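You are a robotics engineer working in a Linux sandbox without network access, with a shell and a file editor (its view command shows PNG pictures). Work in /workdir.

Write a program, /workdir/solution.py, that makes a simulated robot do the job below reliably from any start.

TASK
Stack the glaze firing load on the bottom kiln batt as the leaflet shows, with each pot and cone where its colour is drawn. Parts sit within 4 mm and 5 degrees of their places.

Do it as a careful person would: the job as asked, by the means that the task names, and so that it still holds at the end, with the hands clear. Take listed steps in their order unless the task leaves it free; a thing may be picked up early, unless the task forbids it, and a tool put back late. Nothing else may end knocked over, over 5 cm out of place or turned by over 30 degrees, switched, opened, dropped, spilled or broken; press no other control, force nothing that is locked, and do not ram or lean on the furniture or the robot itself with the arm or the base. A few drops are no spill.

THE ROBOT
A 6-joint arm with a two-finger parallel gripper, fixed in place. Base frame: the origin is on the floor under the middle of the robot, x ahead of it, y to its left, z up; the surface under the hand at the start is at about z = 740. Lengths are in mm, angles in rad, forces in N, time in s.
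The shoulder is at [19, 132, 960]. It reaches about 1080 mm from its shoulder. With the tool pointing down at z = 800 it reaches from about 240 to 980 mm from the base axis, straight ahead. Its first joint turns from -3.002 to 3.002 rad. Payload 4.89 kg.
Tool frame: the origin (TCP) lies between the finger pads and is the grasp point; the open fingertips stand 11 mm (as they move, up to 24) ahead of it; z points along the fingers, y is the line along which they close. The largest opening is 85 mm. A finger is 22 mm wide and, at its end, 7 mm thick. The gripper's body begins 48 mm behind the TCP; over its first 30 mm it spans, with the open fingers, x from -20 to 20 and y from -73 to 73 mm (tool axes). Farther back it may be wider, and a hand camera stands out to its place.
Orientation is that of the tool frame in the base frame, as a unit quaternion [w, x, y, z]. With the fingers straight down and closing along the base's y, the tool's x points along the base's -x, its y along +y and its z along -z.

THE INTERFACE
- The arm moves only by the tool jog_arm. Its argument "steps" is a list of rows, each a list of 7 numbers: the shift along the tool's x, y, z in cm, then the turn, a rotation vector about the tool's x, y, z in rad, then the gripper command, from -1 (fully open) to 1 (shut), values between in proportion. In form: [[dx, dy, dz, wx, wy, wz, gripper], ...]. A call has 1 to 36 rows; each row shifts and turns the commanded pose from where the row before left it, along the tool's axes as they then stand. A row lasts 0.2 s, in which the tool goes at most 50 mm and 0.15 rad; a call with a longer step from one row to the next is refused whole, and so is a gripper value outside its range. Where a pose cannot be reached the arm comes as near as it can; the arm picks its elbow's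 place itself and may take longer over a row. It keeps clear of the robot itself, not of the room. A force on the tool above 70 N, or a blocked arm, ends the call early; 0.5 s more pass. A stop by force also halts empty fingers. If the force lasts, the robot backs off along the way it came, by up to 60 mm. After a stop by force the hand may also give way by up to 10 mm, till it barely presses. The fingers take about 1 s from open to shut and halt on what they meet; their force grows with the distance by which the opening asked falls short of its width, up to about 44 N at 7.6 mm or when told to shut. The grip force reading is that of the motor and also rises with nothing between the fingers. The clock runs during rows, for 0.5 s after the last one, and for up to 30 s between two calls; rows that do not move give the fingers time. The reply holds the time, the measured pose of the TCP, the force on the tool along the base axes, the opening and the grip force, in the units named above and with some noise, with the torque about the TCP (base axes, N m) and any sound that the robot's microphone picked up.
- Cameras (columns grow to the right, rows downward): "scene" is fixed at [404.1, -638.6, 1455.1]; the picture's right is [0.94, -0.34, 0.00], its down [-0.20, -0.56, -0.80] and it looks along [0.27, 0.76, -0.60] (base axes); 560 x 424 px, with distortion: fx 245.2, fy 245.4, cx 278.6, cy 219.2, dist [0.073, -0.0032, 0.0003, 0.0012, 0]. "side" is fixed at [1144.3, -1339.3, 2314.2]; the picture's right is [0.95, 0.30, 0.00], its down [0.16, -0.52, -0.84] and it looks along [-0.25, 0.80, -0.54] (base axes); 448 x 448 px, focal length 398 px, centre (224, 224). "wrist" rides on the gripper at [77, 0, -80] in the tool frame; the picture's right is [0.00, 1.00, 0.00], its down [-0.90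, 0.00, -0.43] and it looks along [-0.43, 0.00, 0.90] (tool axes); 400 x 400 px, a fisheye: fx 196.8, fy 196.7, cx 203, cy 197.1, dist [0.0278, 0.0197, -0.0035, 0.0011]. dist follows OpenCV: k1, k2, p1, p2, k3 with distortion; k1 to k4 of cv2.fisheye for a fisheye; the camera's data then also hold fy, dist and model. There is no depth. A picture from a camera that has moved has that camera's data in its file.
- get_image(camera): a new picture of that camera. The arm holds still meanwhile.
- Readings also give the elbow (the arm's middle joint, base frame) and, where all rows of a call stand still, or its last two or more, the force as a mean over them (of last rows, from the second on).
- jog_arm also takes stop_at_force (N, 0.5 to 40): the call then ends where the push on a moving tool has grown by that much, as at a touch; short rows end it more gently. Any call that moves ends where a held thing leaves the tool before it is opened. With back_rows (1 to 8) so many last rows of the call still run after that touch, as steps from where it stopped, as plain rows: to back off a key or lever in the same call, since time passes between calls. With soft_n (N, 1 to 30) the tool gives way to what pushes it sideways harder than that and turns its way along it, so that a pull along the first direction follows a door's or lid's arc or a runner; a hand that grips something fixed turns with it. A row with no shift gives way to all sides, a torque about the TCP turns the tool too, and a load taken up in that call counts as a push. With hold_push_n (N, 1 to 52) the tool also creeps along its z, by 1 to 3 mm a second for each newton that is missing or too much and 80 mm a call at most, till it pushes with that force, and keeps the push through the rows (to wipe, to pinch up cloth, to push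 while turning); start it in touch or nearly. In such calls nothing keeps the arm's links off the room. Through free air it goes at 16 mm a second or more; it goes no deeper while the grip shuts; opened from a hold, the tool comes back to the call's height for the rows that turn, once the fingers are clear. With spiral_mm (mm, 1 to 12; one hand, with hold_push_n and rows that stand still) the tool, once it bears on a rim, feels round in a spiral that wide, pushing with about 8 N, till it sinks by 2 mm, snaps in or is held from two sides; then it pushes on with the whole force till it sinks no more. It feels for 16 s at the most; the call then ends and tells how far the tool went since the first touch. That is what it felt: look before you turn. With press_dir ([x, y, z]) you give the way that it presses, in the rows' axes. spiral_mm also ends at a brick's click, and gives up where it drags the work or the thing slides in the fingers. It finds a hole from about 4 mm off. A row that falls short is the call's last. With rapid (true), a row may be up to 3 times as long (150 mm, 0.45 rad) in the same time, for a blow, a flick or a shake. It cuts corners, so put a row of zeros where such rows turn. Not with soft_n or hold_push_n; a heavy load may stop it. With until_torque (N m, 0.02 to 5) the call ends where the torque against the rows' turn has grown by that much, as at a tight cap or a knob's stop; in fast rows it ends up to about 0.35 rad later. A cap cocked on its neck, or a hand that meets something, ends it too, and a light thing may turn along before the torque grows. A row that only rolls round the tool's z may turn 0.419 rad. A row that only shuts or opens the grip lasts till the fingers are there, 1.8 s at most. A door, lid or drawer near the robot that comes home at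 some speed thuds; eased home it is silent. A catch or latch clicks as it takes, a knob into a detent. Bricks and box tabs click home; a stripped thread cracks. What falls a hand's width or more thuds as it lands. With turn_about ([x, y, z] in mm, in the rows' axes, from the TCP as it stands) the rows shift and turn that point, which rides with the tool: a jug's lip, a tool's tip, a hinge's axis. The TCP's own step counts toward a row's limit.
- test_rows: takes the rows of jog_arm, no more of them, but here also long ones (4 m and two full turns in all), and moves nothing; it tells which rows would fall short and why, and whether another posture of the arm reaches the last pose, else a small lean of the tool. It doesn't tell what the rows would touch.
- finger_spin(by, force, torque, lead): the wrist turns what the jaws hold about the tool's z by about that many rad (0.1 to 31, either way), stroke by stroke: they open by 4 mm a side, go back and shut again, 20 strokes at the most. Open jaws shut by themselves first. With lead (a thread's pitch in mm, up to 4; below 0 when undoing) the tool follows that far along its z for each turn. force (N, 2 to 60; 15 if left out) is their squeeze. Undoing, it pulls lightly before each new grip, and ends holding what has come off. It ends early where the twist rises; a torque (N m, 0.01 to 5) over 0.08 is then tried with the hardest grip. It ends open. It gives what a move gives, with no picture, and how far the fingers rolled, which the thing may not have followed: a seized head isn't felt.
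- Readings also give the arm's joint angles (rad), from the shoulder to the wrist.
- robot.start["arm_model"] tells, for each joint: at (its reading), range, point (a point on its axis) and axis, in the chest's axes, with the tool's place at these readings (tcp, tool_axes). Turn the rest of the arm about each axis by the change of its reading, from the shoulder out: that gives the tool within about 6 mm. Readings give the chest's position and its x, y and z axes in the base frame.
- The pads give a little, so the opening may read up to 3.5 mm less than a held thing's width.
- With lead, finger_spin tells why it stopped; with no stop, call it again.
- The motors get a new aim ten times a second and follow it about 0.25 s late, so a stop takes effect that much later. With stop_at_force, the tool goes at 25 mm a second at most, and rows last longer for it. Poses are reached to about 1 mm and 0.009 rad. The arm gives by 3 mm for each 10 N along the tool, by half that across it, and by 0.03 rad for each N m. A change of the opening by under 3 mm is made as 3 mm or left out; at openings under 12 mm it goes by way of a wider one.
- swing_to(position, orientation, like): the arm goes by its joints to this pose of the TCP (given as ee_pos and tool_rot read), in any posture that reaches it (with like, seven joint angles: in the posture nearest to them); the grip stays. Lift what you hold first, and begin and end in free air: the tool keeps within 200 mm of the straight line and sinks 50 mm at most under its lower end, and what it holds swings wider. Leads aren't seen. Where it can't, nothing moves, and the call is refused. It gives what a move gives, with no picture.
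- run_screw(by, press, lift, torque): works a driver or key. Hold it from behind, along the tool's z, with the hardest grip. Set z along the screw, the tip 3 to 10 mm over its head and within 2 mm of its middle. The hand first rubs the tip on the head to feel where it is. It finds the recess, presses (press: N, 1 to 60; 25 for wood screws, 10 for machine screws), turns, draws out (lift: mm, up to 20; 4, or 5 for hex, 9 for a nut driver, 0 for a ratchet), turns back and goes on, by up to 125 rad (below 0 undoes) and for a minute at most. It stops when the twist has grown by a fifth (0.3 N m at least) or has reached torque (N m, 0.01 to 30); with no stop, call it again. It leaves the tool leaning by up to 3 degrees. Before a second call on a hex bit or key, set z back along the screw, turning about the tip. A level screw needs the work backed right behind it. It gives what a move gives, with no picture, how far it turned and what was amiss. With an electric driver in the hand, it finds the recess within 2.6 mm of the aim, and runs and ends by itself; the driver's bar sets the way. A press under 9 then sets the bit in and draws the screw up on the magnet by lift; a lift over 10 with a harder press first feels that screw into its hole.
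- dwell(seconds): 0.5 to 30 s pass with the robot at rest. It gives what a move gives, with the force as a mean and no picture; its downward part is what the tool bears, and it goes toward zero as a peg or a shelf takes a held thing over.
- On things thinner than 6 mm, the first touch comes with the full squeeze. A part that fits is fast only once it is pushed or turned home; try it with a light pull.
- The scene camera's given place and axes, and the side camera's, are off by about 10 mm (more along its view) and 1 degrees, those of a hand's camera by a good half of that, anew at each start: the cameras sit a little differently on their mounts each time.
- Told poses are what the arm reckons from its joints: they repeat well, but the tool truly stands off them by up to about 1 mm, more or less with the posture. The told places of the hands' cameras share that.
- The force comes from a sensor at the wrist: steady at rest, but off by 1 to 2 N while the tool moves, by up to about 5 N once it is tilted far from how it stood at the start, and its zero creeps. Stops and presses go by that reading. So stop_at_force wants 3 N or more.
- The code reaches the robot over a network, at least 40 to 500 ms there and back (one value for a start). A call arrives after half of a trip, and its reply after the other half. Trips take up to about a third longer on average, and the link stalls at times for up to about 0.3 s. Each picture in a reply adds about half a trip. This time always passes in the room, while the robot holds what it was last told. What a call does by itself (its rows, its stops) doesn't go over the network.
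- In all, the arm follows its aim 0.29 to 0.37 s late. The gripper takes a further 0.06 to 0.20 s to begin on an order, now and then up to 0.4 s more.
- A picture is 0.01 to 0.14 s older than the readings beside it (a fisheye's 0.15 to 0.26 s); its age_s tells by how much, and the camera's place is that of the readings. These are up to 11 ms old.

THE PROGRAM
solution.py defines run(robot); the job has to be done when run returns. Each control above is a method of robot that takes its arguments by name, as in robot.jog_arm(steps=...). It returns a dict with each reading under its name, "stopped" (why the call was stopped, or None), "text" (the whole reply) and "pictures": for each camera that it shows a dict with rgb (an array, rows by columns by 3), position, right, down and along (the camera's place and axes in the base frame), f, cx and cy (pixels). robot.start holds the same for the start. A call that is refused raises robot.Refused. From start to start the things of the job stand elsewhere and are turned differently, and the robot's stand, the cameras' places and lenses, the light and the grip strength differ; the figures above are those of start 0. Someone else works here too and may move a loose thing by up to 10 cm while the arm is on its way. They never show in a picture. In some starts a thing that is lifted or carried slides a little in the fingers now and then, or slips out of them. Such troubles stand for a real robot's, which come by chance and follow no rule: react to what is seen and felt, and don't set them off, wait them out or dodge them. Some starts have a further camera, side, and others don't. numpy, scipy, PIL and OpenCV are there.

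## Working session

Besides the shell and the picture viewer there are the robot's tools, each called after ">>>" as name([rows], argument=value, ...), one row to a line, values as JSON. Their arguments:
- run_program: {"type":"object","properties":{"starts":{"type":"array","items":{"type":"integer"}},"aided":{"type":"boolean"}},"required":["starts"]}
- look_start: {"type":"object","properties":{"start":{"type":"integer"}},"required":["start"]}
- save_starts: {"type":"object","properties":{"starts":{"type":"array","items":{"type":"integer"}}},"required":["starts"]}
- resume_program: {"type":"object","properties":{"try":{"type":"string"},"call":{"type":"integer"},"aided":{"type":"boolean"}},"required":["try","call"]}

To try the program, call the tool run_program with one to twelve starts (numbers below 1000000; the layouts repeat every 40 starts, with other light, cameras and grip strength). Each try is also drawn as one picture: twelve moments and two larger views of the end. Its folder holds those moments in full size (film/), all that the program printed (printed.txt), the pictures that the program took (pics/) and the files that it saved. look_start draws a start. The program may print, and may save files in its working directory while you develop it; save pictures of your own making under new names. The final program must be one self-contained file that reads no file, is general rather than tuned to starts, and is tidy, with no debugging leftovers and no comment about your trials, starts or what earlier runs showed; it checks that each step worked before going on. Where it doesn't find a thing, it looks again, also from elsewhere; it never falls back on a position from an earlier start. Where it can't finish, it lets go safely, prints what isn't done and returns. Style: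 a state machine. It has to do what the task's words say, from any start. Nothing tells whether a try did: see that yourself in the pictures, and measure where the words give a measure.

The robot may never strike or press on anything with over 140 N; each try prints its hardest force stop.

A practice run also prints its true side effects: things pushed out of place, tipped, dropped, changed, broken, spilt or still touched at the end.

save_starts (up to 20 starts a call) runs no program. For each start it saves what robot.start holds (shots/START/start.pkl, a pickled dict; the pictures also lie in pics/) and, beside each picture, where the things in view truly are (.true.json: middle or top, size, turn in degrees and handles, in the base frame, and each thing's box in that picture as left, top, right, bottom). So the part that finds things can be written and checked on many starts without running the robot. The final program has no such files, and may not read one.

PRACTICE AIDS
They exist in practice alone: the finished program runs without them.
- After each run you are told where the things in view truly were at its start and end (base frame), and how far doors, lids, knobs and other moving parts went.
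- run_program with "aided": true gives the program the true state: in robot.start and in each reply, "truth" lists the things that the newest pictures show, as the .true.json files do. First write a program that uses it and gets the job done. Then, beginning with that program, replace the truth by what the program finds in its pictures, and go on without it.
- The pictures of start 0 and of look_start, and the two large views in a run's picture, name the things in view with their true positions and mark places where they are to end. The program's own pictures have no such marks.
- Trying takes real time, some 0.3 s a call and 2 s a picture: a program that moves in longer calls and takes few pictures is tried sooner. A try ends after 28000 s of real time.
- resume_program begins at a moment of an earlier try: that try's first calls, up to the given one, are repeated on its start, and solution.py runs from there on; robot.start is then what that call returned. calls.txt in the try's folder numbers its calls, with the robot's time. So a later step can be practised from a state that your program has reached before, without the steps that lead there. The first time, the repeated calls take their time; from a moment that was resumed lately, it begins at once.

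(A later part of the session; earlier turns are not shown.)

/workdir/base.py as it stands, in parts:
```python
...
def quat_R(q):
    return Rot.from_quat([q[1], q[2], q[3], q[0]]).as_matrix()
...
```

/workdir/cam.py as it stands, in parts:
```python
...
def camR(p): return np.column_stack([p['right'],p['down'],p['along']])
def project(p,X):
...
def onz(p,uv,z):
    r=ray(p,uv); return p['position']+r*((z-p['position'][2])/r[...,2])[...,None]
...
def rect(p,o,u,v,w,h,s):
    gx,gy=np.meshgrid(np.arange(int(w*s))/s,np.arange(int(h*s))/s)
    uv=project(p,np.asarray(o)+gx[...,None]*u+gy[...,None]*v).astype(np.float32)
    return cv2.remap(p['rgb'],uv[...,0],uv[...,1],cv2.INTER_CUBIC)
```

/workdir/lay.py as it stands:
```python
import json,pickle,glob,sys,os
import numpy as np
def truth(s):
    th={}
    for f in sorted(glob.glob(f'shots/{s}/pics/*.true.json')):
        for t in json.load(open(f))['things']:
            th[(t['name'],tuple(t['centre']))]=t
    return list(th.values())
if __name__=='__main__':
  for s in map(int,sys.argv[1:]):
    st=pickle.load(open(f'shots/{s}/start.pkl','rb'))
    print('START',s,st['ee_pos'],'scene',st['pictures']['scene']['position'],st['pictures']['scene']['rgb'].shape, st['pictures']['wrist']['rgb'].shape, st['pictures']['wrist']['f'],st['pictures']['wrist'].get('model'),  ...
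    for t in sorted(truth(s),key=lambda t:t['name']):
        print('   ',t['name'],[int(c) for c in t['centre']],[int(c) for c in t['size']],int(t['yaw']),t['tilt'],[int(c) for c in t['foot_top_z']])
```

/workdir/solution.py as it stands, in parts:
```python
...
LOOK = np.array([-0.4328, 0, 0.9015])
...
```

View /workdir/v/a.png

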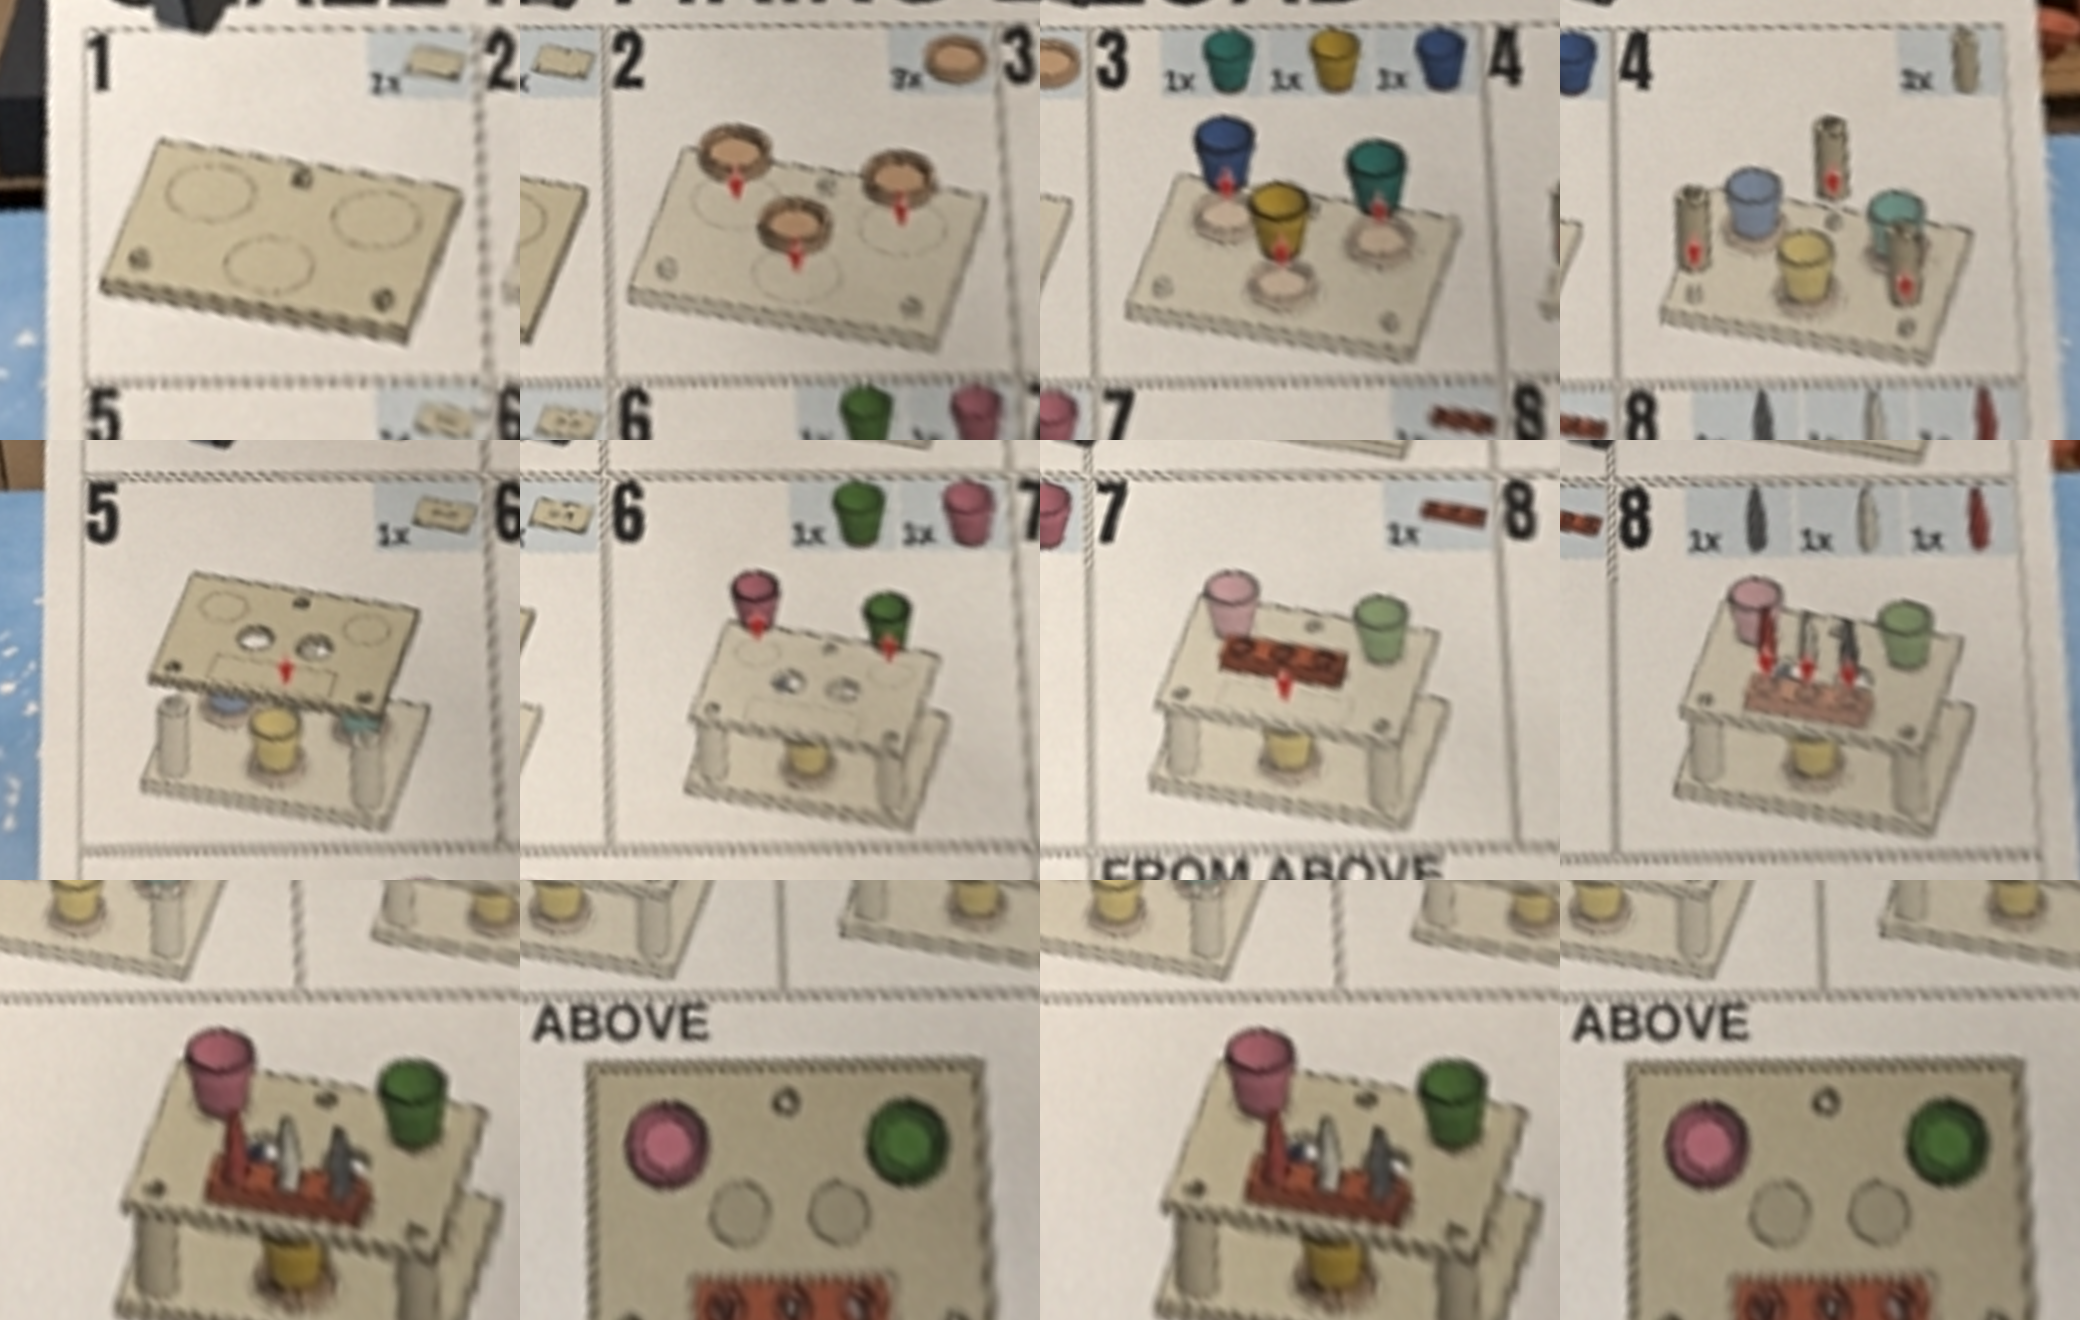

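View /workdir/v/b.png

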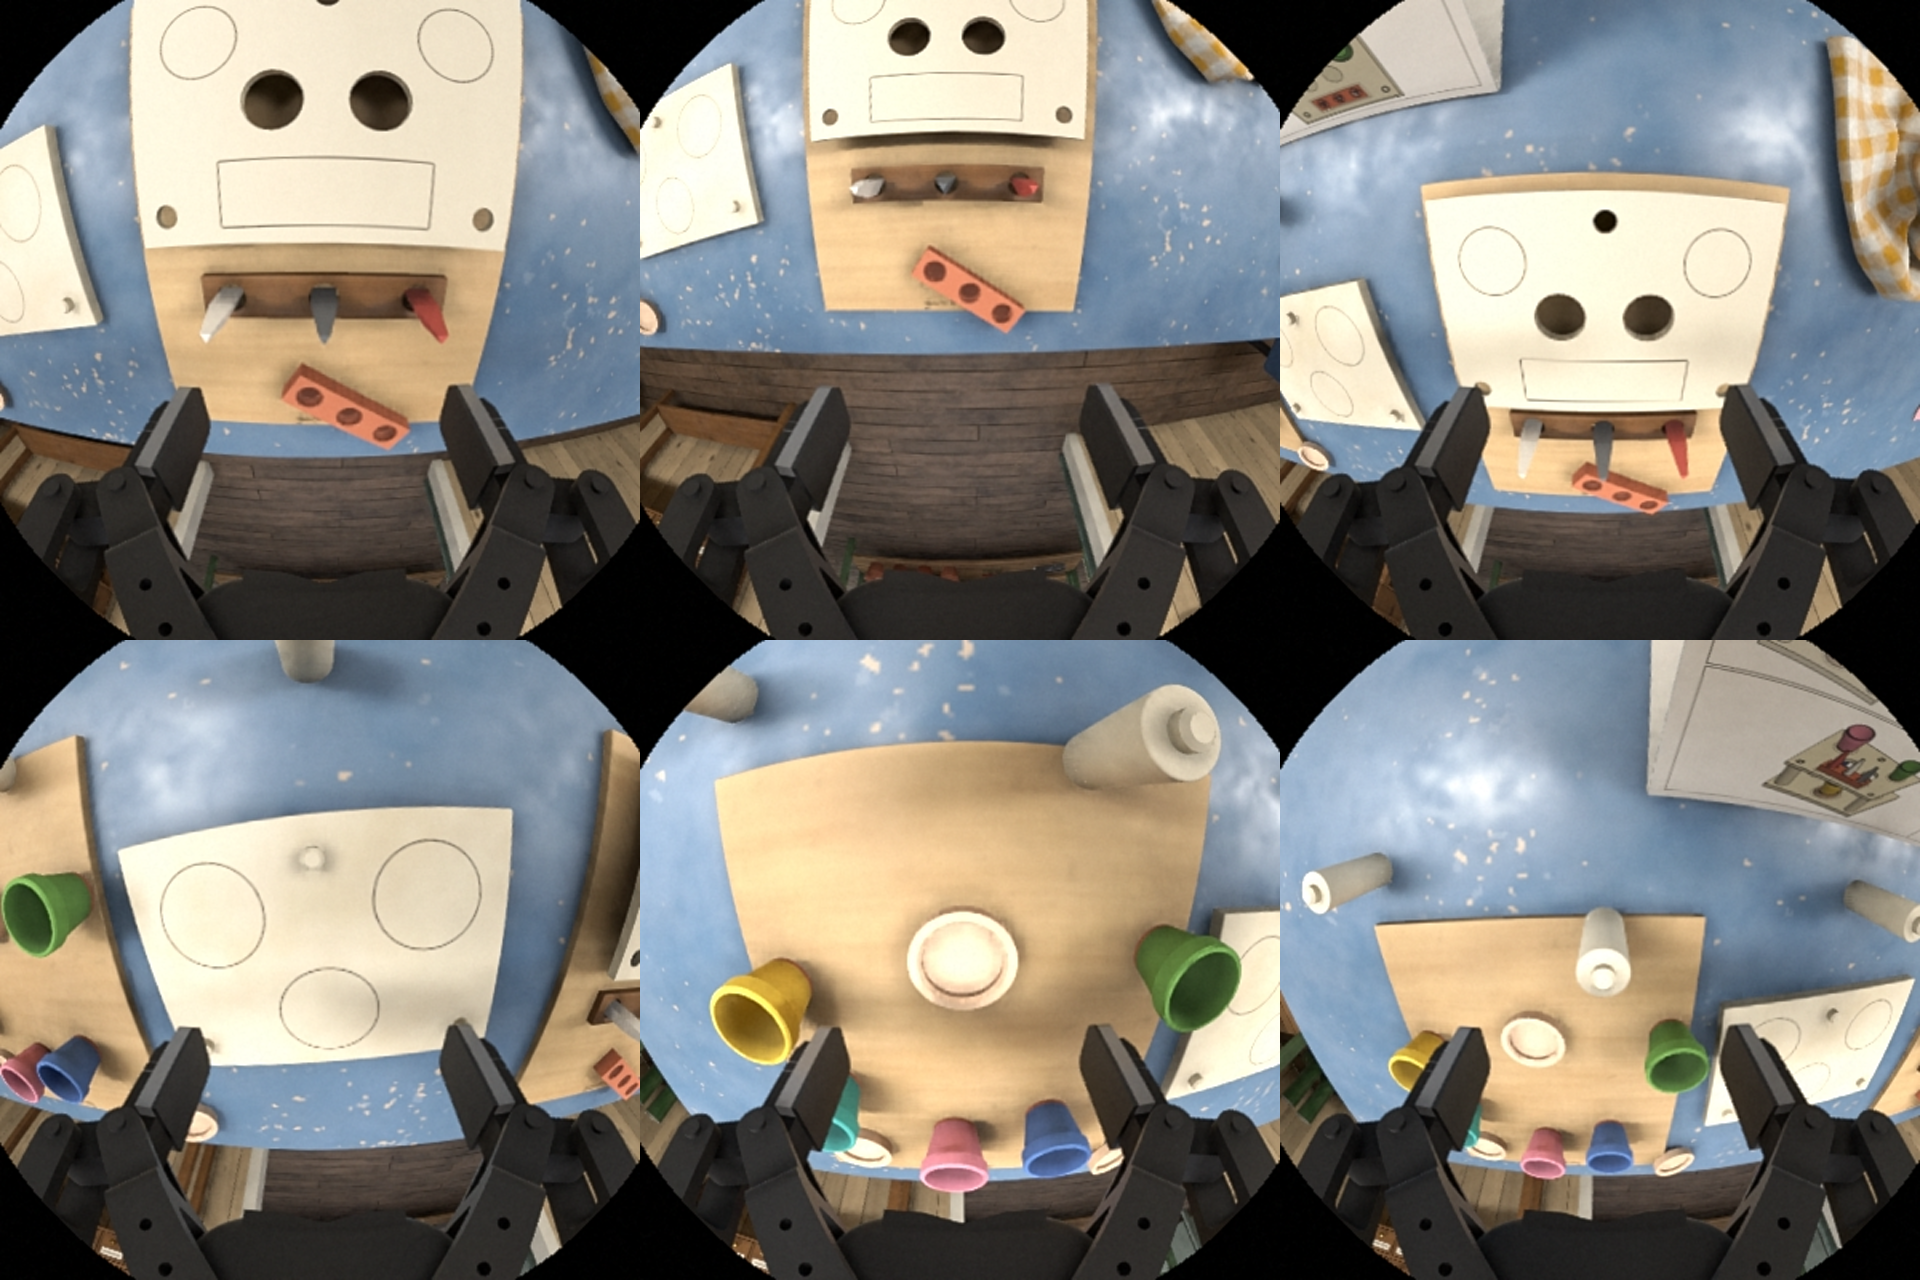

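```bash
cd /workdir; python3 lay.py 13 18 15| cut -c1-100; python3 - <<'E'
import pickle,cv2,numpy as np
rows=[]
for s in (13,18,15):
    st=pickle.load(open(f'/workdir/shots/{s}/start.pkl','rb'))
    im=st['pictures']['scene']['rgb'][:,:,::-1].copy()
    w=cv2.resize(st['pictures']['wrist']['rgb'][:,:,::-1],(560,560))
    rows.append(np.vstack([im,w]))
cv2.imwrite(f'/workdir/v/a.png',np.hstack(rows))
E
```

```text
START 13 [354.2, -252.1, 1050.7] scene [ 223.7  638.4 1295. ] (424, 560, 3) (400, 400, 3) 196.8 fish
    blue thumb pot [627, 331, 771] [46, 45, 44] 64 0 [749, 793]
    bottom kiln batt [644, 58, 750] [220, 160, 21] -91 0 [740, 761]
    cone holder [498, -95, 757] [104, 28, 16] 67 9 [740, 773]
    green thumb pot [627, 227, 771] [46, 45, 44] 104 0 [749, 793]
    kiln prop [852, 462, 753] [26, 26, 73] -82 90 [735, 771]
    kiln prop [880, 295, 776] [26, 26, 73] -10 0 [740, 813]
    kiln prop [815, 15, 776] [26, 26, 73] -3 0 [740, 813]
    perforated shelf [715, -214, 773] [210, 150, 8] -88 0 [769, 777]
    pink thumb pot [714, 355, 771] [46, 45, 44] 95 0 [749, 793]
    red firing cone [600, -279, 779] [16, 13, 60] -88 0 [749, 809]
    round setter [541, 426, 754] [51, 51, 11] 120 0 [749, 760]
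    round setter [509, 317, 754] [51, 51, 11] -4 0 [749, 760]
    round setter [541, 240, 754] [51, 51, 11] -87 0 [749, 760]
    teal thumb pot [611, 421, 771] [46, 45, 44] -87 0 [749, 793]
    white firing cone [595, -159, 779] [16, 13, 60] -88 0 [749, 809]
    yellow thumb pot [706, 224, 771] [46, 45, 44] -102 0 [749, 793]
START 18 [232.2, 458.8, 993.3] scene [ 397.7  648.6 1289.1] (424, 560, 3) (400, 400, 3) 196.8 fishey
    blue thumb pot [719, 518, 771] [46, 45, 44] 135 0 [749, 793]
    bottom kiln batt [529, 624, 750] [220, 160, 21] -135 0 [740, 761]
    cone holder [440, 948, 757] [104, 28, 16] 16 0 [749, 765]
    green thumb pot [641, 474, 771] [46, 45, 44] 65 0 [749, 793]
    kiln prop [728, 257, 785] [26, 26, 73] -119 0 [749, 822]
    kiln prop [695, 315, 785] [26, 26, 73] -80 0 [749, 822]
    kiln prop [534, 446, 776] [26, 26, 73] -91 0 [740, 813]
    perforated shelf [316, 749, 773] [210, 150, 8] 137 0 [769, 777]
    pink thumb pot [860, 373, 771] [46, 45, 44] -19 0 [749, 793]
    red firing cone [352, 875, 779] [16, 13, 60] 137 0 [749, 809]
    round setter [898, 492, 754] [51, 51, 11] 49 0 [749, 760]
    round setter [786, 614, 754] [51, 51, 11] -91 0 [749, 760]
    round setter [795, 437, 754] [51, 51, 11] 99 0 [749, 760]
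    teal thumb pot [715, 395, 771] [46, 45, 44] -86 0 [749, 793]
    white firing cone [440, 793, 779] [16, 13, 60] 137 0 [749, 809]
    yellow thumb pot [777, 319, 771] [46, 45, 44] 135 0 [749, 793]
START 15 [402.0, 251.7, 1011.9] scene [ 409.  -492.1 1294.8] (424, 560, 3) (400, 400, 3) 196.8 fishe
    blue thumb pot [899, -230, 771] [46, 45, 44] -112 0 [749, 793]
    bottom kiln batt [910, 40, 750] [220, 160, 21] 98 0 [740, 761]
    cone holder [1001, 314, 757] [104, 28, 16] 79 0 [749, 765]
    green thumb pot [777, -126, 771] [46, 45, 44] 161 0 [749, 793]
    kiln prop [738, -328, 785] [26, 26, 73] 40 0 [749, 822]
    kiln prop [539, -202, 776] [26, 26, 73] -115 0 [740, 813]
    kiln prop [706, -25, 776] [26, 26, 73] 61 0 [740, 813]
    perforated shelf [777, 309, 773] [210, 150, 8] 94 0 [769, 777]
    pink thumb pot [798, -219, 771] [46, 45, 44] -44 0 [749, 793]
    red firing cone [890, 376, 779] [16, 13, 60] 94 0 [749, 809]
    round setter [990, -335, 754] [51, 51, 11] -31 0 [749, 760]
    round setter [1003, -226, 754] [51, 51, 11] 136 20 [736, 771]
    round setter [878, -146, 754] [51, 51, 11] -151 0 [749, 760]
    teal thumb pot [884, -333, 771] [46, 45, 44] -151 0 [749, 793]
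    white firing cone [898, 257, 779] [16, 13, 60] 94 0 [749, 809]
    yellow thumb pot [960, -144, 771] [46, 45, 44] 72 0 [749, 793]
```

View /workdir/v/a.png

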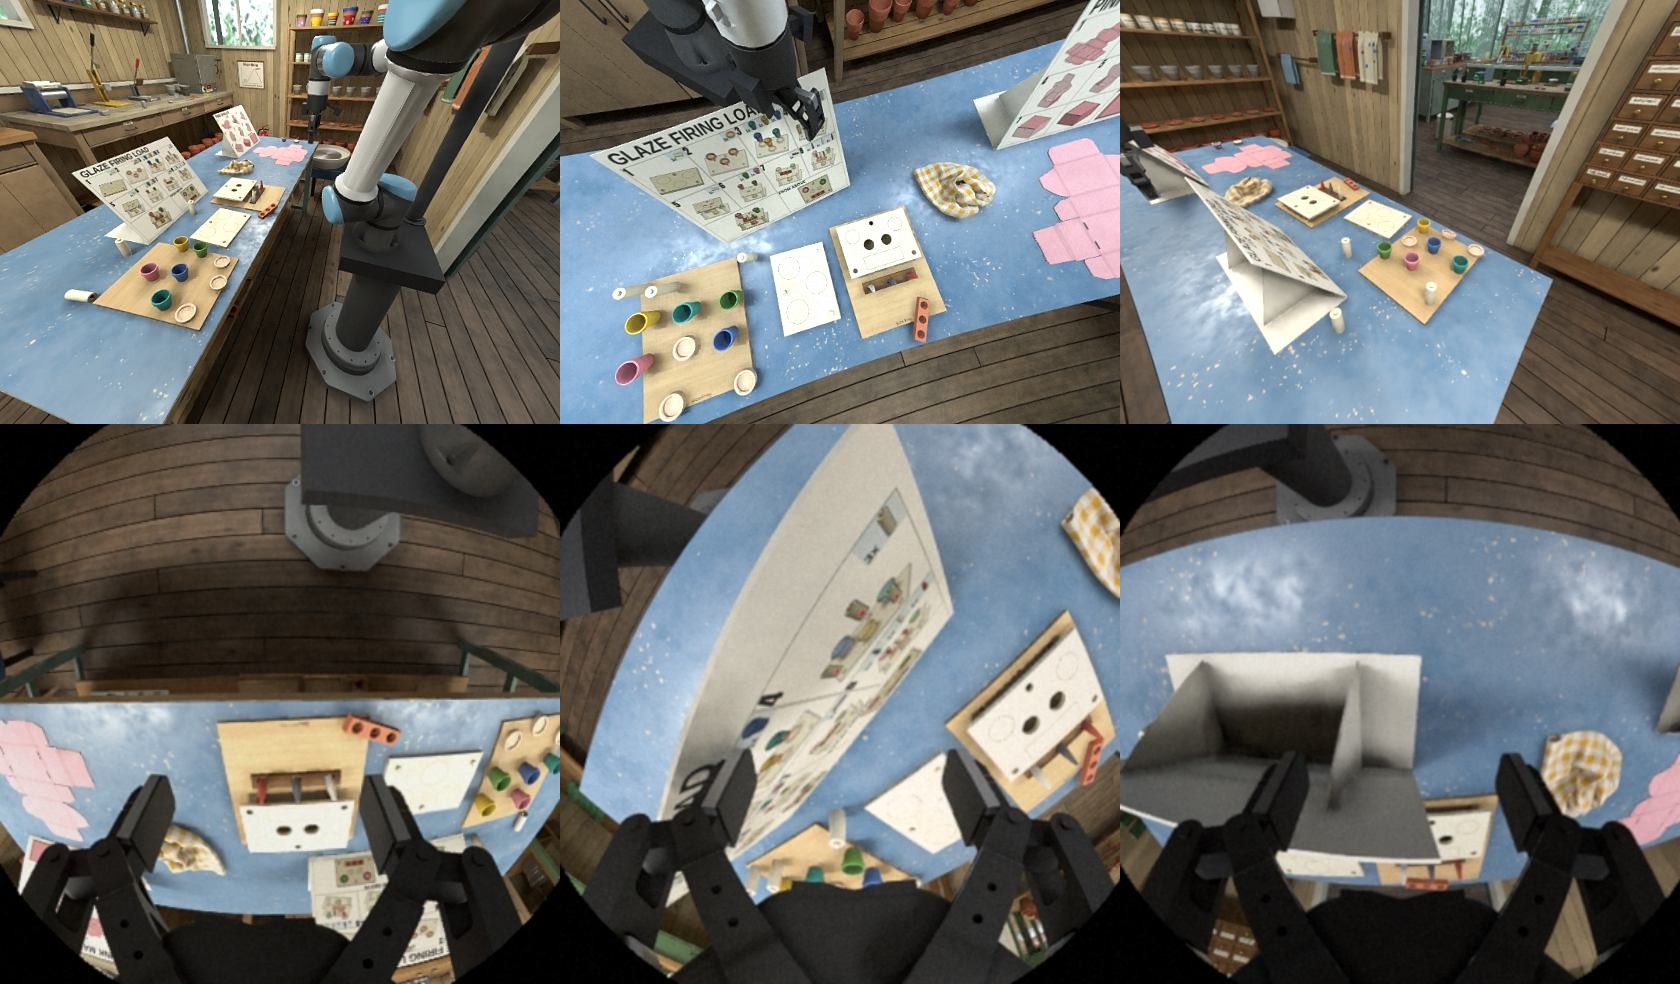

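```bash
cd /workdir; cat > ba0.py <<'E'
from cam import *
from scipy.optimize import least_squares
from scipy.spatial.transform import Rotation as Rot
def corr(p,x):
    R=camR(p); q=dict(p); q['position']=p['position']+R@x[:3]; R2=R@Rot.from_rotvec(x[3:6]).as_matrix()
    q['right'],q['down'],q['along']=R2.T
    if len(x)>6:
        q['f']=p['f']*(1+x[6]);q['fy']=p['fy']*(1+x[6]);q['cx']=p['cx']+x[7];q['cy']=p['cy']+x[8]
    return q
if __name__=='__main__':
    L=pickle.load(open('runs/004_start0/log.pkl','rb'))+pickle.load(open('runs/005_start0/log.pkl','rb'))
    P=[l['pictures']['wrist'] for l in L]
    P=P[:7]+P[15:]
    o=np.array([450,-450,740.]); ex,ey=np.eye(3)[:2]
    F=[]
    for p in P:
        g=p['rgb'][...,0].astype(np.float32); hsv=cv2.cvtColor(p['rgb'],cv2.COLOR_RGB2HSV)
        blue=cv2.blur(((hsv[...,0]>95)&(hsv[...,0]<115)&(hsv[...,1]>50)).astype(np.float32),(13,13))
        d=cv2.GaussianBlur(g,(0,0),1.0)-cv2.GaussianBlur(g,(0,0),3)
        pk=(d==cv2.dilate(d,np.ones((7,7))))&(d>10)&(blue>0.75)
        ys,xs=np.nonzero(pk); pts=[]
        for y,x in zip(ys,xs):
            if 3<x<396 and 3<y<396:
                w=np.clip(d[y-3:y+4,x-3:x+4]-0.3*d[y,x],0,None); gy,gx=np.mgrid[-3:4,-3:4]
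                pts.append([x+(w*gx).sum()/w.sum(),y+(w*gy).sum()/w.sum()])
        F.append(np.array(pts)); print(len(pts),end=' ')
    from scipy.spatial import cKDTree
    def run(x,free,gates):
      for gate in gates:
        W=[onz(corr(p,x),f,740)[:,:2] for p,f in zip(P,F)]
        M=[]
        for i in range(len(P)):
            for j in range(i):
                if len(W[i])<3 or len(W[j])<3: continue
                d,k=cKDTree(W[j]).query(W[i],2)
                ok=(d[:,0]<gate)&(d[:,1]>1.5*d[:,0]+1)
                if ok.sum(): M.append((i,j,np.nonzero(ok)[0],k[ok,0]))
        def res(y):
            xx=x.copy(); xx[free]=y; C=[corr(p,xx) for p in P]; r=[]
            for i,j,a,b in M:
                r.append((project(C[j],onz(C[i],F[i][a],740))-F[j][b]).ravel() if P[i]['position'][2]<P[j]['position'][2] else (project(C[i],onz(C[j],F[j][b],740))-F[i][a]).ravel())
            return np.concatenate(r)
        s=least_squares(res,x[free],loss='cauchy',f_scale=gate/6,x_scale=np.array([1,1,1,.003,.003,.003,.003,1,1])[free]); x=x.copy(); x[free]=s.x
        print(gate,len(s.fun)//2,np.median(abs(s.fun)).round(3),x.round(4))
      return x
    x=run(np.zeros(9),np.arange(6),[12,12,8,8,5,4,3,2,2])
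    np.save('cal0.npy',x)
    x=run(x,np.arange(9),[2,2])
E
python3 ba0.py
```

```text
35 66 18 24 57 70 53 27 7 53 61 39 27 19 25 12 690 0.411 [ 1.3321e+00 -3.5460e-01  8.2618e+00 -3.2000e-03 -2.4000e-03  9.1000e-03
  0.0000e+00  0.0000e+00  0.0000e+00]
12 1079 0.274 [ 1.2813e+00 -7.7260e-01  9.7403e+00 -2.9000e-03 -2.4000e-03  1.1400e-02
  0.0000e+00  0.0000e+00  0.0000e+00]
8 1059 0.272 [ 1.2404e+00 -7.6420e-01  9.7659e+00 -2.8000e-03 -2.3000e-03  1.1500e-02
  0.0000e+00  0.0000e+00  0.0000e+00]
8 1058 0.271 [ 1.2376e+00 -7.6400e-01  9.7649e+00 -2.8000e-03 -2.3000e-03  1.1500e-02
  0.0000e+00  0.0000e+00  0.0000e+00]
5 1040 0.261 [ 1.2471e+00 -8.3230e-01  9.7348e+00 -3.1000e-03 -2.3000e-03  1.1400e-02
  0.0000e+00  0.0000e+00  0.0000e+00]
4 1016 0.252 [ 1.2339e+00 -8.4730e-01  9.6800e+00 -3.2000e-03 -2.3000e-03  1.1500e-02
  0.0000e+00  0.0000e+00  0.0000e+00]
3 979 0.242 [ 1.2289e+00 -8.8600e-01  9.6382e+00 -3.4000e-03 -2.3000e-03  1.1500e-02
  0.0000e+00  0.0000e+00  0.0000e+00]
2 847 0.212 [ 1.1870e+00 -1.0290e+00  9.5597e+00 -3.9000e-03 -2.2000e-03  1.1500e-02
  0.0000e+00  0.0000e+00  0.0000e+00]
2 841 0.209 [ 1.1678e+00 -1.0607e+00  9.5454e+00 -4.0000e-03 -2.1000e-03  1.1500e-02
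  0.0000e+00  0.0000e+00  0.0000e+00]
2 838 0.188 [ 6.3510e-01 -7.1950e-01  8.1994e+00 -5.5000e-03 -6.1000e-03  1.1400e-02
  3.6000e-03 -9.9890e-01  4.7620e-01]
2 863 0.186 [ 5.7860e-01 -5.4820e-01  7.8233e+00 -6.0000e-03 -7.5000e-03  1.1400e-02
  4.7000e-03 -1.3050e+00  6.8910e-01]
```

```bash
cd /workdir; python3 - <<'E'
from ba0 import *
x=np.load('cal0.npy')[:6]
L=pickle.load(open('runs/005_start0/log.pkl','rb'))
P=[corr(l['pictures']['wrist'],x) for l in L][10:]
def ortho(p,c,yaw,z,w,h,s):
    u=np.array([np.cos(yaw),np.sin(yaw),0]); v=np.array([-np.sin(yaw),np.cos(yaw),0])
    im=rect(p,np.array([*c,z])-u*w/2+v*h/2,u,-v,w,h,s)[:,:,::-1].copy()
    for k in range(-12,13):
        cv2.line(im,(int((w/2+k*10)*s),0),(int((w/2+k*10)*s),12 if k%5 else 25),(0,0,255),1)
        cv2.line(im,(0,int((h/2+k*10)*s)),(12 if k%5 else 25,int((h/2+k*10)*s)),(0,0,255),1)
    return im
a=ortho(P[3],(774,35),np.radians(95),752,240,180,4)
b=ortho(P[2],(709,337),np.radians(89),777,240,180,4)
c=ortho(P[0],(709,337),np.radians(89),777,240,180,4)
d=ortho(P[1],(827,335),np.radians(89),765,160,60,6)
e=ortho(P[0],(919,353),np.radians(55),765,160,60,6)
cv2.imwrite('v/a.png',np.vstack([np.hstack([a,b]),np.hstack([c,np.vstack([d,e])])]))
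E
```

```text
(no output)
```

View /workdir/v/a.png

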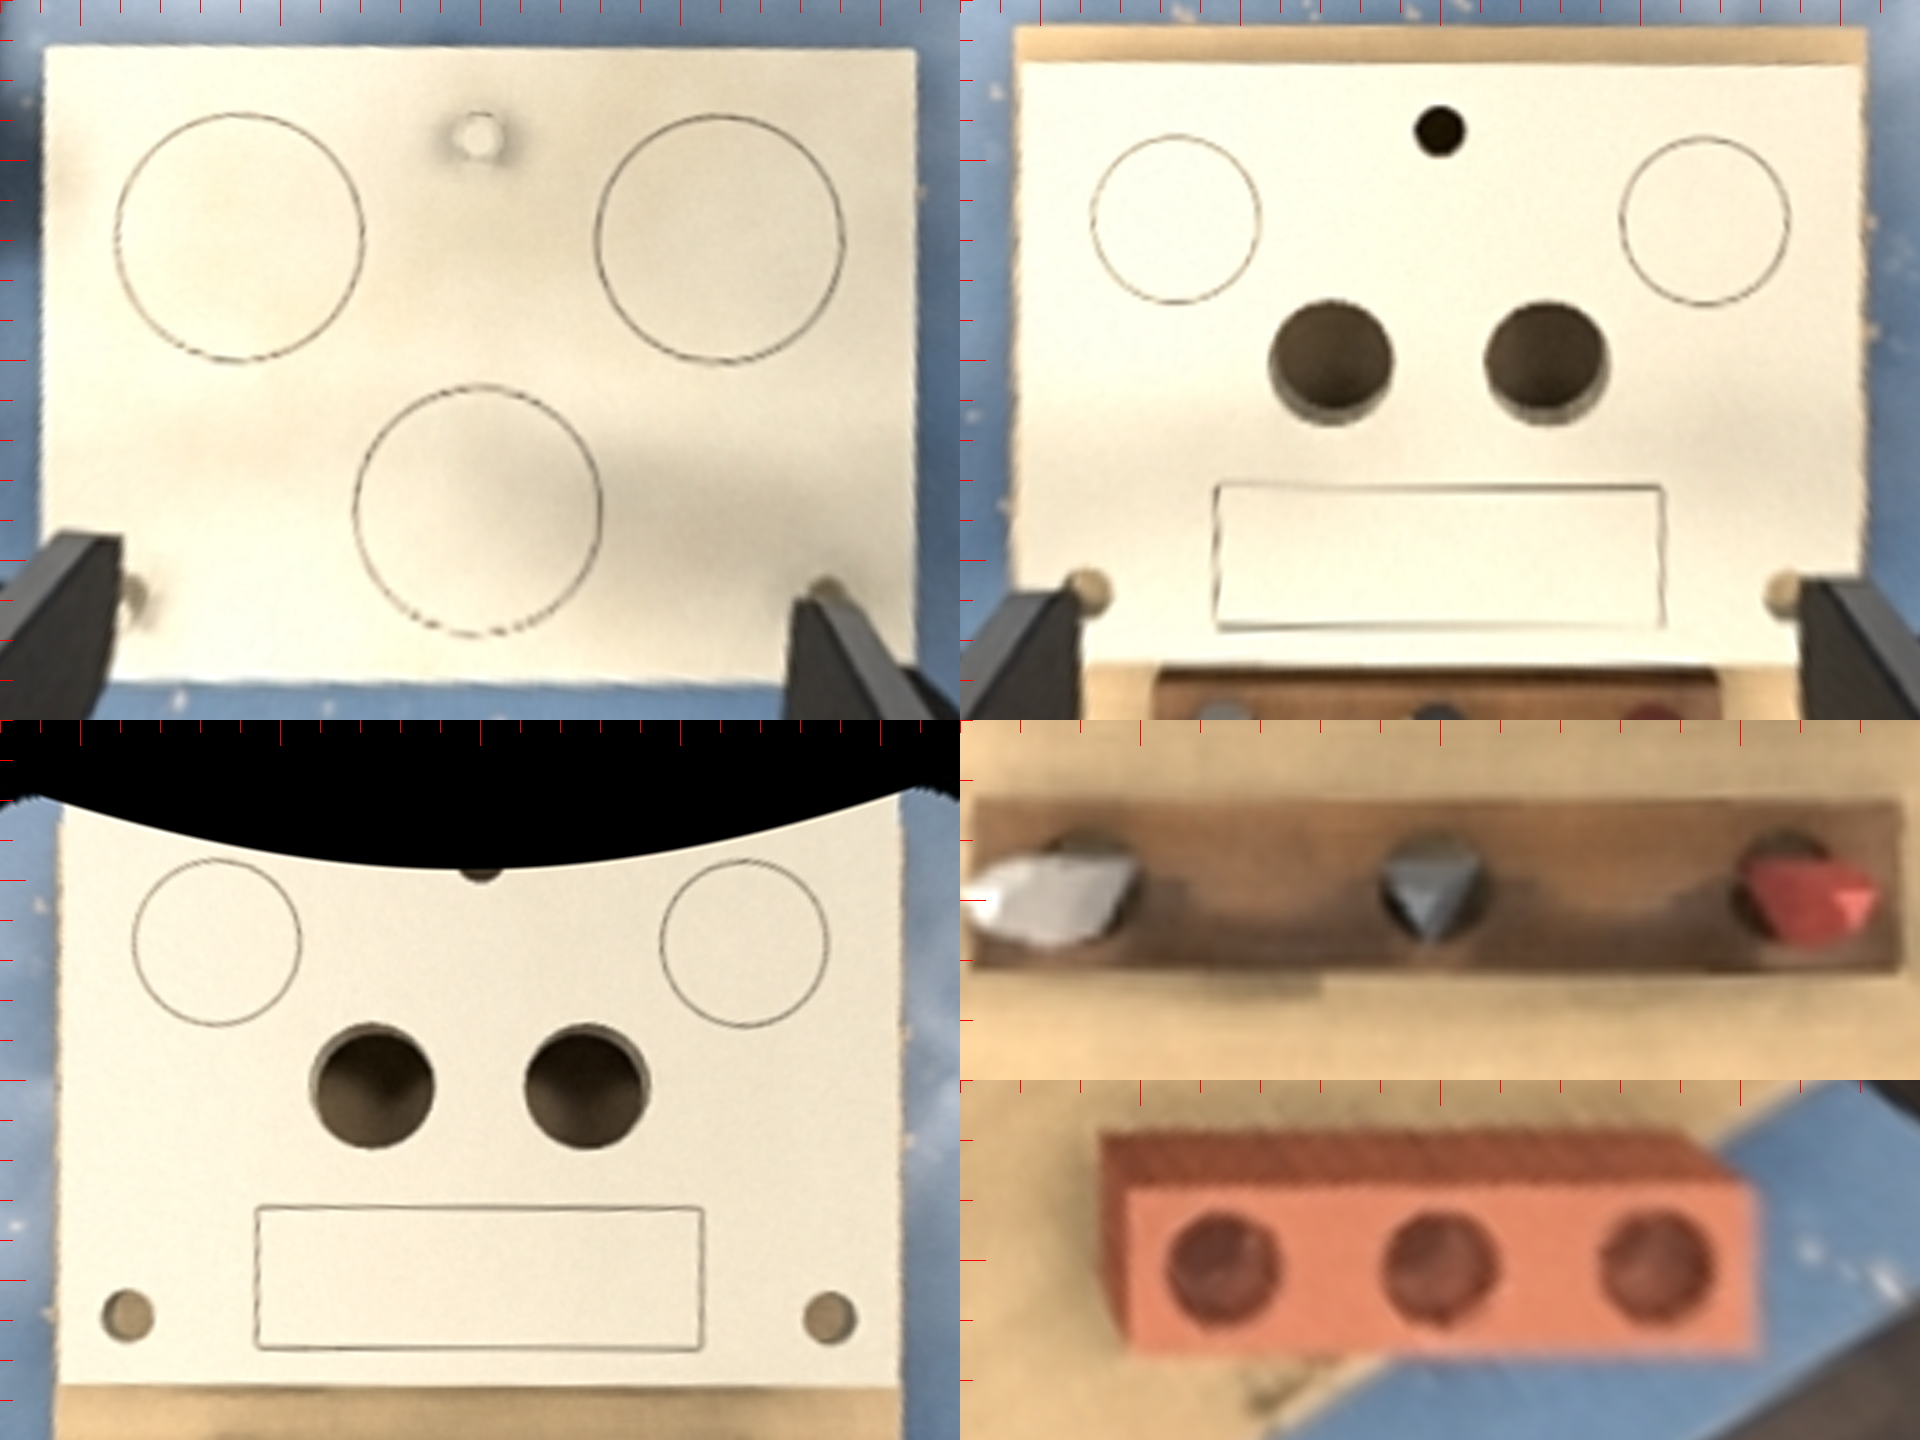

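```bash
cd /workdir; mkdir -p src
cat > src/a_geo.py <<'E'
import cv2
import numpy as np
from scipy import ndimage
from scipy.spatial.transform import Rotation

# ---------------------------------------------------------------- geometry

UP = np.array([0.0, 0.0, 1.0])
TABLE_Z = 740.0


def unit(v):
    v = np.asarray(v, float)
    return v / (np.linalg.norm(v, axis=-1, keepdims=True) + 1e-12)


def rot(vector):
    return Rotation.from_rotvec(np.asarray(vector, float)).as_matrix()


def rotvec(R):
    return Rotation.from_matrix(R).as_rotvec()


def rot_z(angle):
    c, s = np.cos(angle), np.sin(angle)
    return np.array([[c, -s, 0.0], [s, c, 0.0], [0.0, 0.0, 1.0]])


def heading(angle):
    return np.array([np.cos(angle), np.sin(angle), 0.0])


def angle_between(a, b):
    return float(np.arccos(np.clip(unit(a) @ unit(b), -1, 1)))


def wrap(angle, period=2 * np.pi):
    return (angle + period / 2) % period - period / 2


class Pose:
    """A rigid frame: rotation R and origin p."""

    def __init__(self, R=None, p=(0, 0, 0)):
        self.R = np.eye(3) if R is None else np.asarray(R, float)
        self.p = np.asarray(p, float)

    def __matmul__(self, other):
        return Pose(self.R @ other.R, self.R @ other.p + self.p)

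    def inv(self):
        return Pose(self.R.T, -self.R.T @ self.p)

    def to_world(self, points):
        return np.asarray(points, float) @ self.R.T + self.p

    def to_local(self, points):
        return (np.asarray(points, float) - self.p) @ self.R

    def shifted(self, shift):
        return Pose(self.R, self.p + shift)

    def nudged(self, twist):
        """Shifted by twist[:3] and turned by twist[3:], both in its own axes."""
        return Pose(self.R @ rot(twist[3:]), self.p + self.R @ twist[:3])

    @property
    def yaw(self):
        return float(np.arctan2(self.R[1, 0], self.R[0, 0]))

    @property
    def tilt(self):
        return angle_between(self.R[:, 2], UP)


def flat_pose(x, y, z, yaw=0.0):
    return Pose(rot_z(yaw), (x, y, z))


def tool_rotation(yaw, lean=0.0, lean_yaw=None):
    """Fingers down with the camera looking towards yaw; they lean towards lean_yaw."""
    towards = heading(yaw if lean_yaw is None else lean_yaw)
    return rot(np.cross(towards, UP) * lean) @ rot_z(yaw) @ np.diag([-1.0, 1.0, -1.0])


# ---------------------------------------------------------------- the arm

ARM_FOOT = np.array([60.0, 0.0, 960.0])
UPPER_ARM, FOREARM, WRIST_LINK, WRIST_TO_TCP = 425.0, 392.0, 100.0, 242.1
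UPPER_ARM_SIDE, FOREARM_SIDE, WRIST_SIDE = 138.0, 7.0, 134.0
JOINT_LOW = np.array([-2.9, -1.6, 0.22, -1.1, 0.3, -2.98])
JOINT_HIGH = np.array([2.9, 1.9, 2.7, 4.7, 2.84, 2.98])


def joints_for(tool):
    """The six joint angles for a tool pose (elbow up), or None if out of reach."""
    z = tool.R[:, 2]
    wrist = tool.p - WRIST_TO_TCP * z - ARM_FOOT
    span = np.hypot(wrist[0], wrist[1])
    if span < WRIST_SIDE + 60:
        return None
    base = np.arctan2(wrist[1], wrist[0]) - np.arcsin(WRIST_SIDE / span)
    out, side = heading(base), heading(base + np.pi / 2)
    link = unit(np.cross(z, side))
    end = wrist - WRIST_LINK * link
    r, h = end @ out, end[2]
    cos_bend = (r * r + h * h - UPPER_ARM ** 2 - FOREARM ** 2) / (2 * UPPER_ARM * FOREARM)
    if abs(cos_bend) > 1:
        return None
    bend = np.arccos(cos_bend)
    lift = np.arctan2(r, h) - np.arctan2(FOREARM * np.sin(bend), UPPER_ARM + FOREARM * cos_bend)
    pitch = lift + bend + np.arctan2(link[2], link @ out)
    across = np.cross(link, z)
    roll = np.arctan2(np.cross(across, tool.R[:, 1]) @ z, across @ tool.R[:, 1])
    q = np.array([base, lift, bend, wrap(pitch - 1.8) + 1.8, angle_between(side, z), roll])
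    return q if np.all(q > JOINT_LOW) and np.all(q < JOINT_HIGH) else None


def arm_points(q):
    """Elbow and forearm's end in the arm's plane, its normal, the wrist's centre and the tool."""
    out, side = heading(q[0]), heading(q[0] + np.pi / 2)
    elbow = ARM_FOOT + UPPER_ARM * (np.sin(q[1]) * out + np.cos(q[1]) * UP)
    end = elbow + FOREARM * (np.sin(q[1] + q[2]) * out + np.cos(q[1] + q[2]) * UP)
    rise = q[3] - q[1] - q[2]
    link = np.cos(rise) * out + np.sin(rise) * UP
    wrist = end + WRIST_SIDE * side + WRIST_LINK * link
    z = np.cos(q[4]) * side + np.sin(q[4]) * np.cross(side, link)
    across = np.cross(link, z)
    y = np.cos(q[5]) * across + np.sin(q[5]) * np.cross(z, across)
    tool = Pose(np.column_stack([np.cross(y, z), y, z]), wrist + WRIST_TO_TCP * z)
    return elbow, end, side, wrist, tool
E
cat > t.py <<'E'
import sys; sys.path.insert(0,'src')
from a_geo import *
import pickle
from base import quat_R
for l in pickle.load(open('runs/005_start0/log.pkl','rb'))[::3]:
    s=l['state']; T=Pose(quat_R(s['tool_rot']),s['ee_pos']); q=joints_for(T)
    print(s['joint angles'], None if q is None else (q.round(3), (arm_points(q)[4].p-T.p).round(3), abs(arm_points(q)[4].R-T.R).max().round(4)))
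E
python3 t.py
```

```text
[-0.452, 0.126, 0.0, 1.663, 1.438, 1.55, -3.065] None
[0.056, 0.077, 0.0, 1.775, 1.553, 1.381, -2.59] (array([ 0.057,  0.077,  1.776,  1.554,  1.381, -2.589]), array([ 0., -0., -0.]), np.float64(0.0))
[-0.349, 0.161, 0.0, 1.878, 1.691, 1.513, -2.974] (array([-0.349,  0.161,  1.878,  1.69 ,  1.513, -2.975]), array([ 0., -0., -0.]), np.float64(0.0))
[-0.01, 0.241, 0.0, 1.897, 1.962, 1.475, -2.634] (array([-0.009,  0.241,  1.897,  1.962,  1.476, -2.633]), array([ 0., -0., -0.]), np.float64(0.0))
[0.298, 0.661, 0.0, 1.374, 2.032, 1.571, 0.3] (array([0.299, 0.661, 1.374, 2.031, 1.572, 0.301]), array([ 0.,  0., -0.]), np.float64(0.0))
[-0.513, 0.422, 0.0, 1.782, 2.203, 1.576, -0.513] (array([-0.513,  0.422,  1.781,  2.202,  1.576, -0.513]), array([ 0., -0., -0.]), np.float64(0.0))
```

```bash
cd /workdir; cat > collect_tail.py <<'E'
import pickle
CAM = np.array([77., 0, -80]); LOOK = np.array([-0.4328, 0, 0.9015])
class Arm:
    def __init__(s, robot):
        s.r = robot; s.g = -1.; s.log = []; s.take(robot.start)
    def take(s, r):
        s.last = r; q=r['tool_rot']; s.T = Pose(Rotation.from_quat([q[1],q[2],q[3],q[0]]).as_matrix(), r['ee_pos'])
    def follow(s, path, **kw):
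        rows=[]; c=s.T
        for T in path:
            rows.append([*map(float,c.to_local(T.p)/10),*map(float,rotvec(c.R.T@T.R)),s.g]); c=T
        for i in range(0,len(rows),36):
            s.take(s.r.jog_arm(steps=rows[i:i+36],**kw))
            if s.last['stopped']: print('STOP',s.last['stopped'])
        e=np.linalg.norm(s.T.p-path[-1].p)
        if e>2.5: print('short',e,path[-1].p,s.last['text'])
    def line(s,T,step=40,**kw):
        rv=rotvec(s.T.R.T@T.R); n=max(1,int(np.ceil(max(np.linalg.norm(T.p-s.T.p)/step,np.linalg.norm(rv)/.13))))
        s.follow([Pose(s.T.R@rot(rv*k/n),s.T.p+(T.p-s.T.p)*k/n) for k in range(1,n+1)],**kw)
    def joint(s,T):
        q1=joints_for(T)
        if q1 is None: print('unreachable',T.p); return False
        j=s.last['joint angles']; q0=np.array(j[:2]+j[3:])
        for n in range(1,100):
            P=[s.T]+[arm_points(q0+(q1-q0)*k/n)[4] for k in range(1,n+1)]
            if all(np.linalg.norm(a.p-b.p)<45 and np.linalg.norm(rotvec(a.R.T@b.R))<.14 for a,b in zip(P,P[1:])): break
        s.follow(P[1:]); return True
    def grip(s, g, n=3):
        s.g = g
        s.take(s.r.jog_arm(steps=[[0,0,0,0,0,0,g]]*n)); print('grip', g, s.last['width'], s.last['finger_force'], s.last['ee_pos'], s.last['ft_force'])
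    def shot(s, tag):
        r = s.r.get_image(camera='wrist'); r['tag']=tag
        r['state'] = {k: v for k, v in s.last.items() if k != 'pictures'}
        s.log.append(r); return r
    def save(s): pickle.dump(s.log, open('log.pkl', 'wb'))
E
cat src/a_geo.py collect_tail.py > solution.py; cat >> solution.py <<'E'
def run(robot):
    a = Arm(robot)
    a.line(a.T.shifted([0,0,1130-a.T.p[2]]))
    th={}
    for az,d in [(-15,90),(20,90),(55,90),(40,-90),(5,-90),(-25,-90)]:
        az=np.radians(az); p=ARM_FOOT+heading(az)*640; p[2]=1130
        a.joint(Pose(tool_rotation(az+np.radians(d)),p))
        for t in a.shot('over')['truth']: th[t['name']]=t
    sh=th['perforated shelf']; yaw=np.radians(round(sh['yaw']/45)*45); u=heading(yaw); n=heading(yaw-np.pi/2)
    o=np.array(sh['centre'])-277*u-153*n
    b=np.array(th['bottom kiln batt']['centre'])
    def go(T,tag):
        while True:
            q=joints_for(T)
            if q is not None and q[1]<1.1: break
            d=T.p-ARM_FOOT; d[2]=0
            if np.linalg.norm(d)<450: print('skip',tag); return
            T=T.shifted(-unit(d)*10)
        a.joint(T); a.shot(tag)
    first=True
    for row,us in ((230,(-420,-280,-140,0,140,280)),(330,(350,200,-200,-350))):
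      for k,uu in enumerate(us):
        p=o+u*uu+n*row; p[2]=930
        az=np.arctan2(p[1],p[0]-60)
        T=Pose(tool_rotation(az if row==230 else az-np.pi/2),p)
        if first: a.joint(T.shifted([0,0,120])); first=False
        go(T,'survey')
    az=np.arctan2(b[1],b[0]-60)
    for dy,z,lean in [(-140,900,0),(-70,870,0),(0,900,.3),(70,930,0),(140,870,0),(0,860,0)]:
        R=tool_rotation(az+np.radians(dy),lean,az)
        look=R@LOOK
        p=b-look*(z+80-750)/-look[2]-R@CAM+ (R@[1,0,0])*-20
        go(Pose(R,p),'calib')
    a.line(a.T.shifted([0,0,100]))
    a.save()
E
```

```text
(no output)
```

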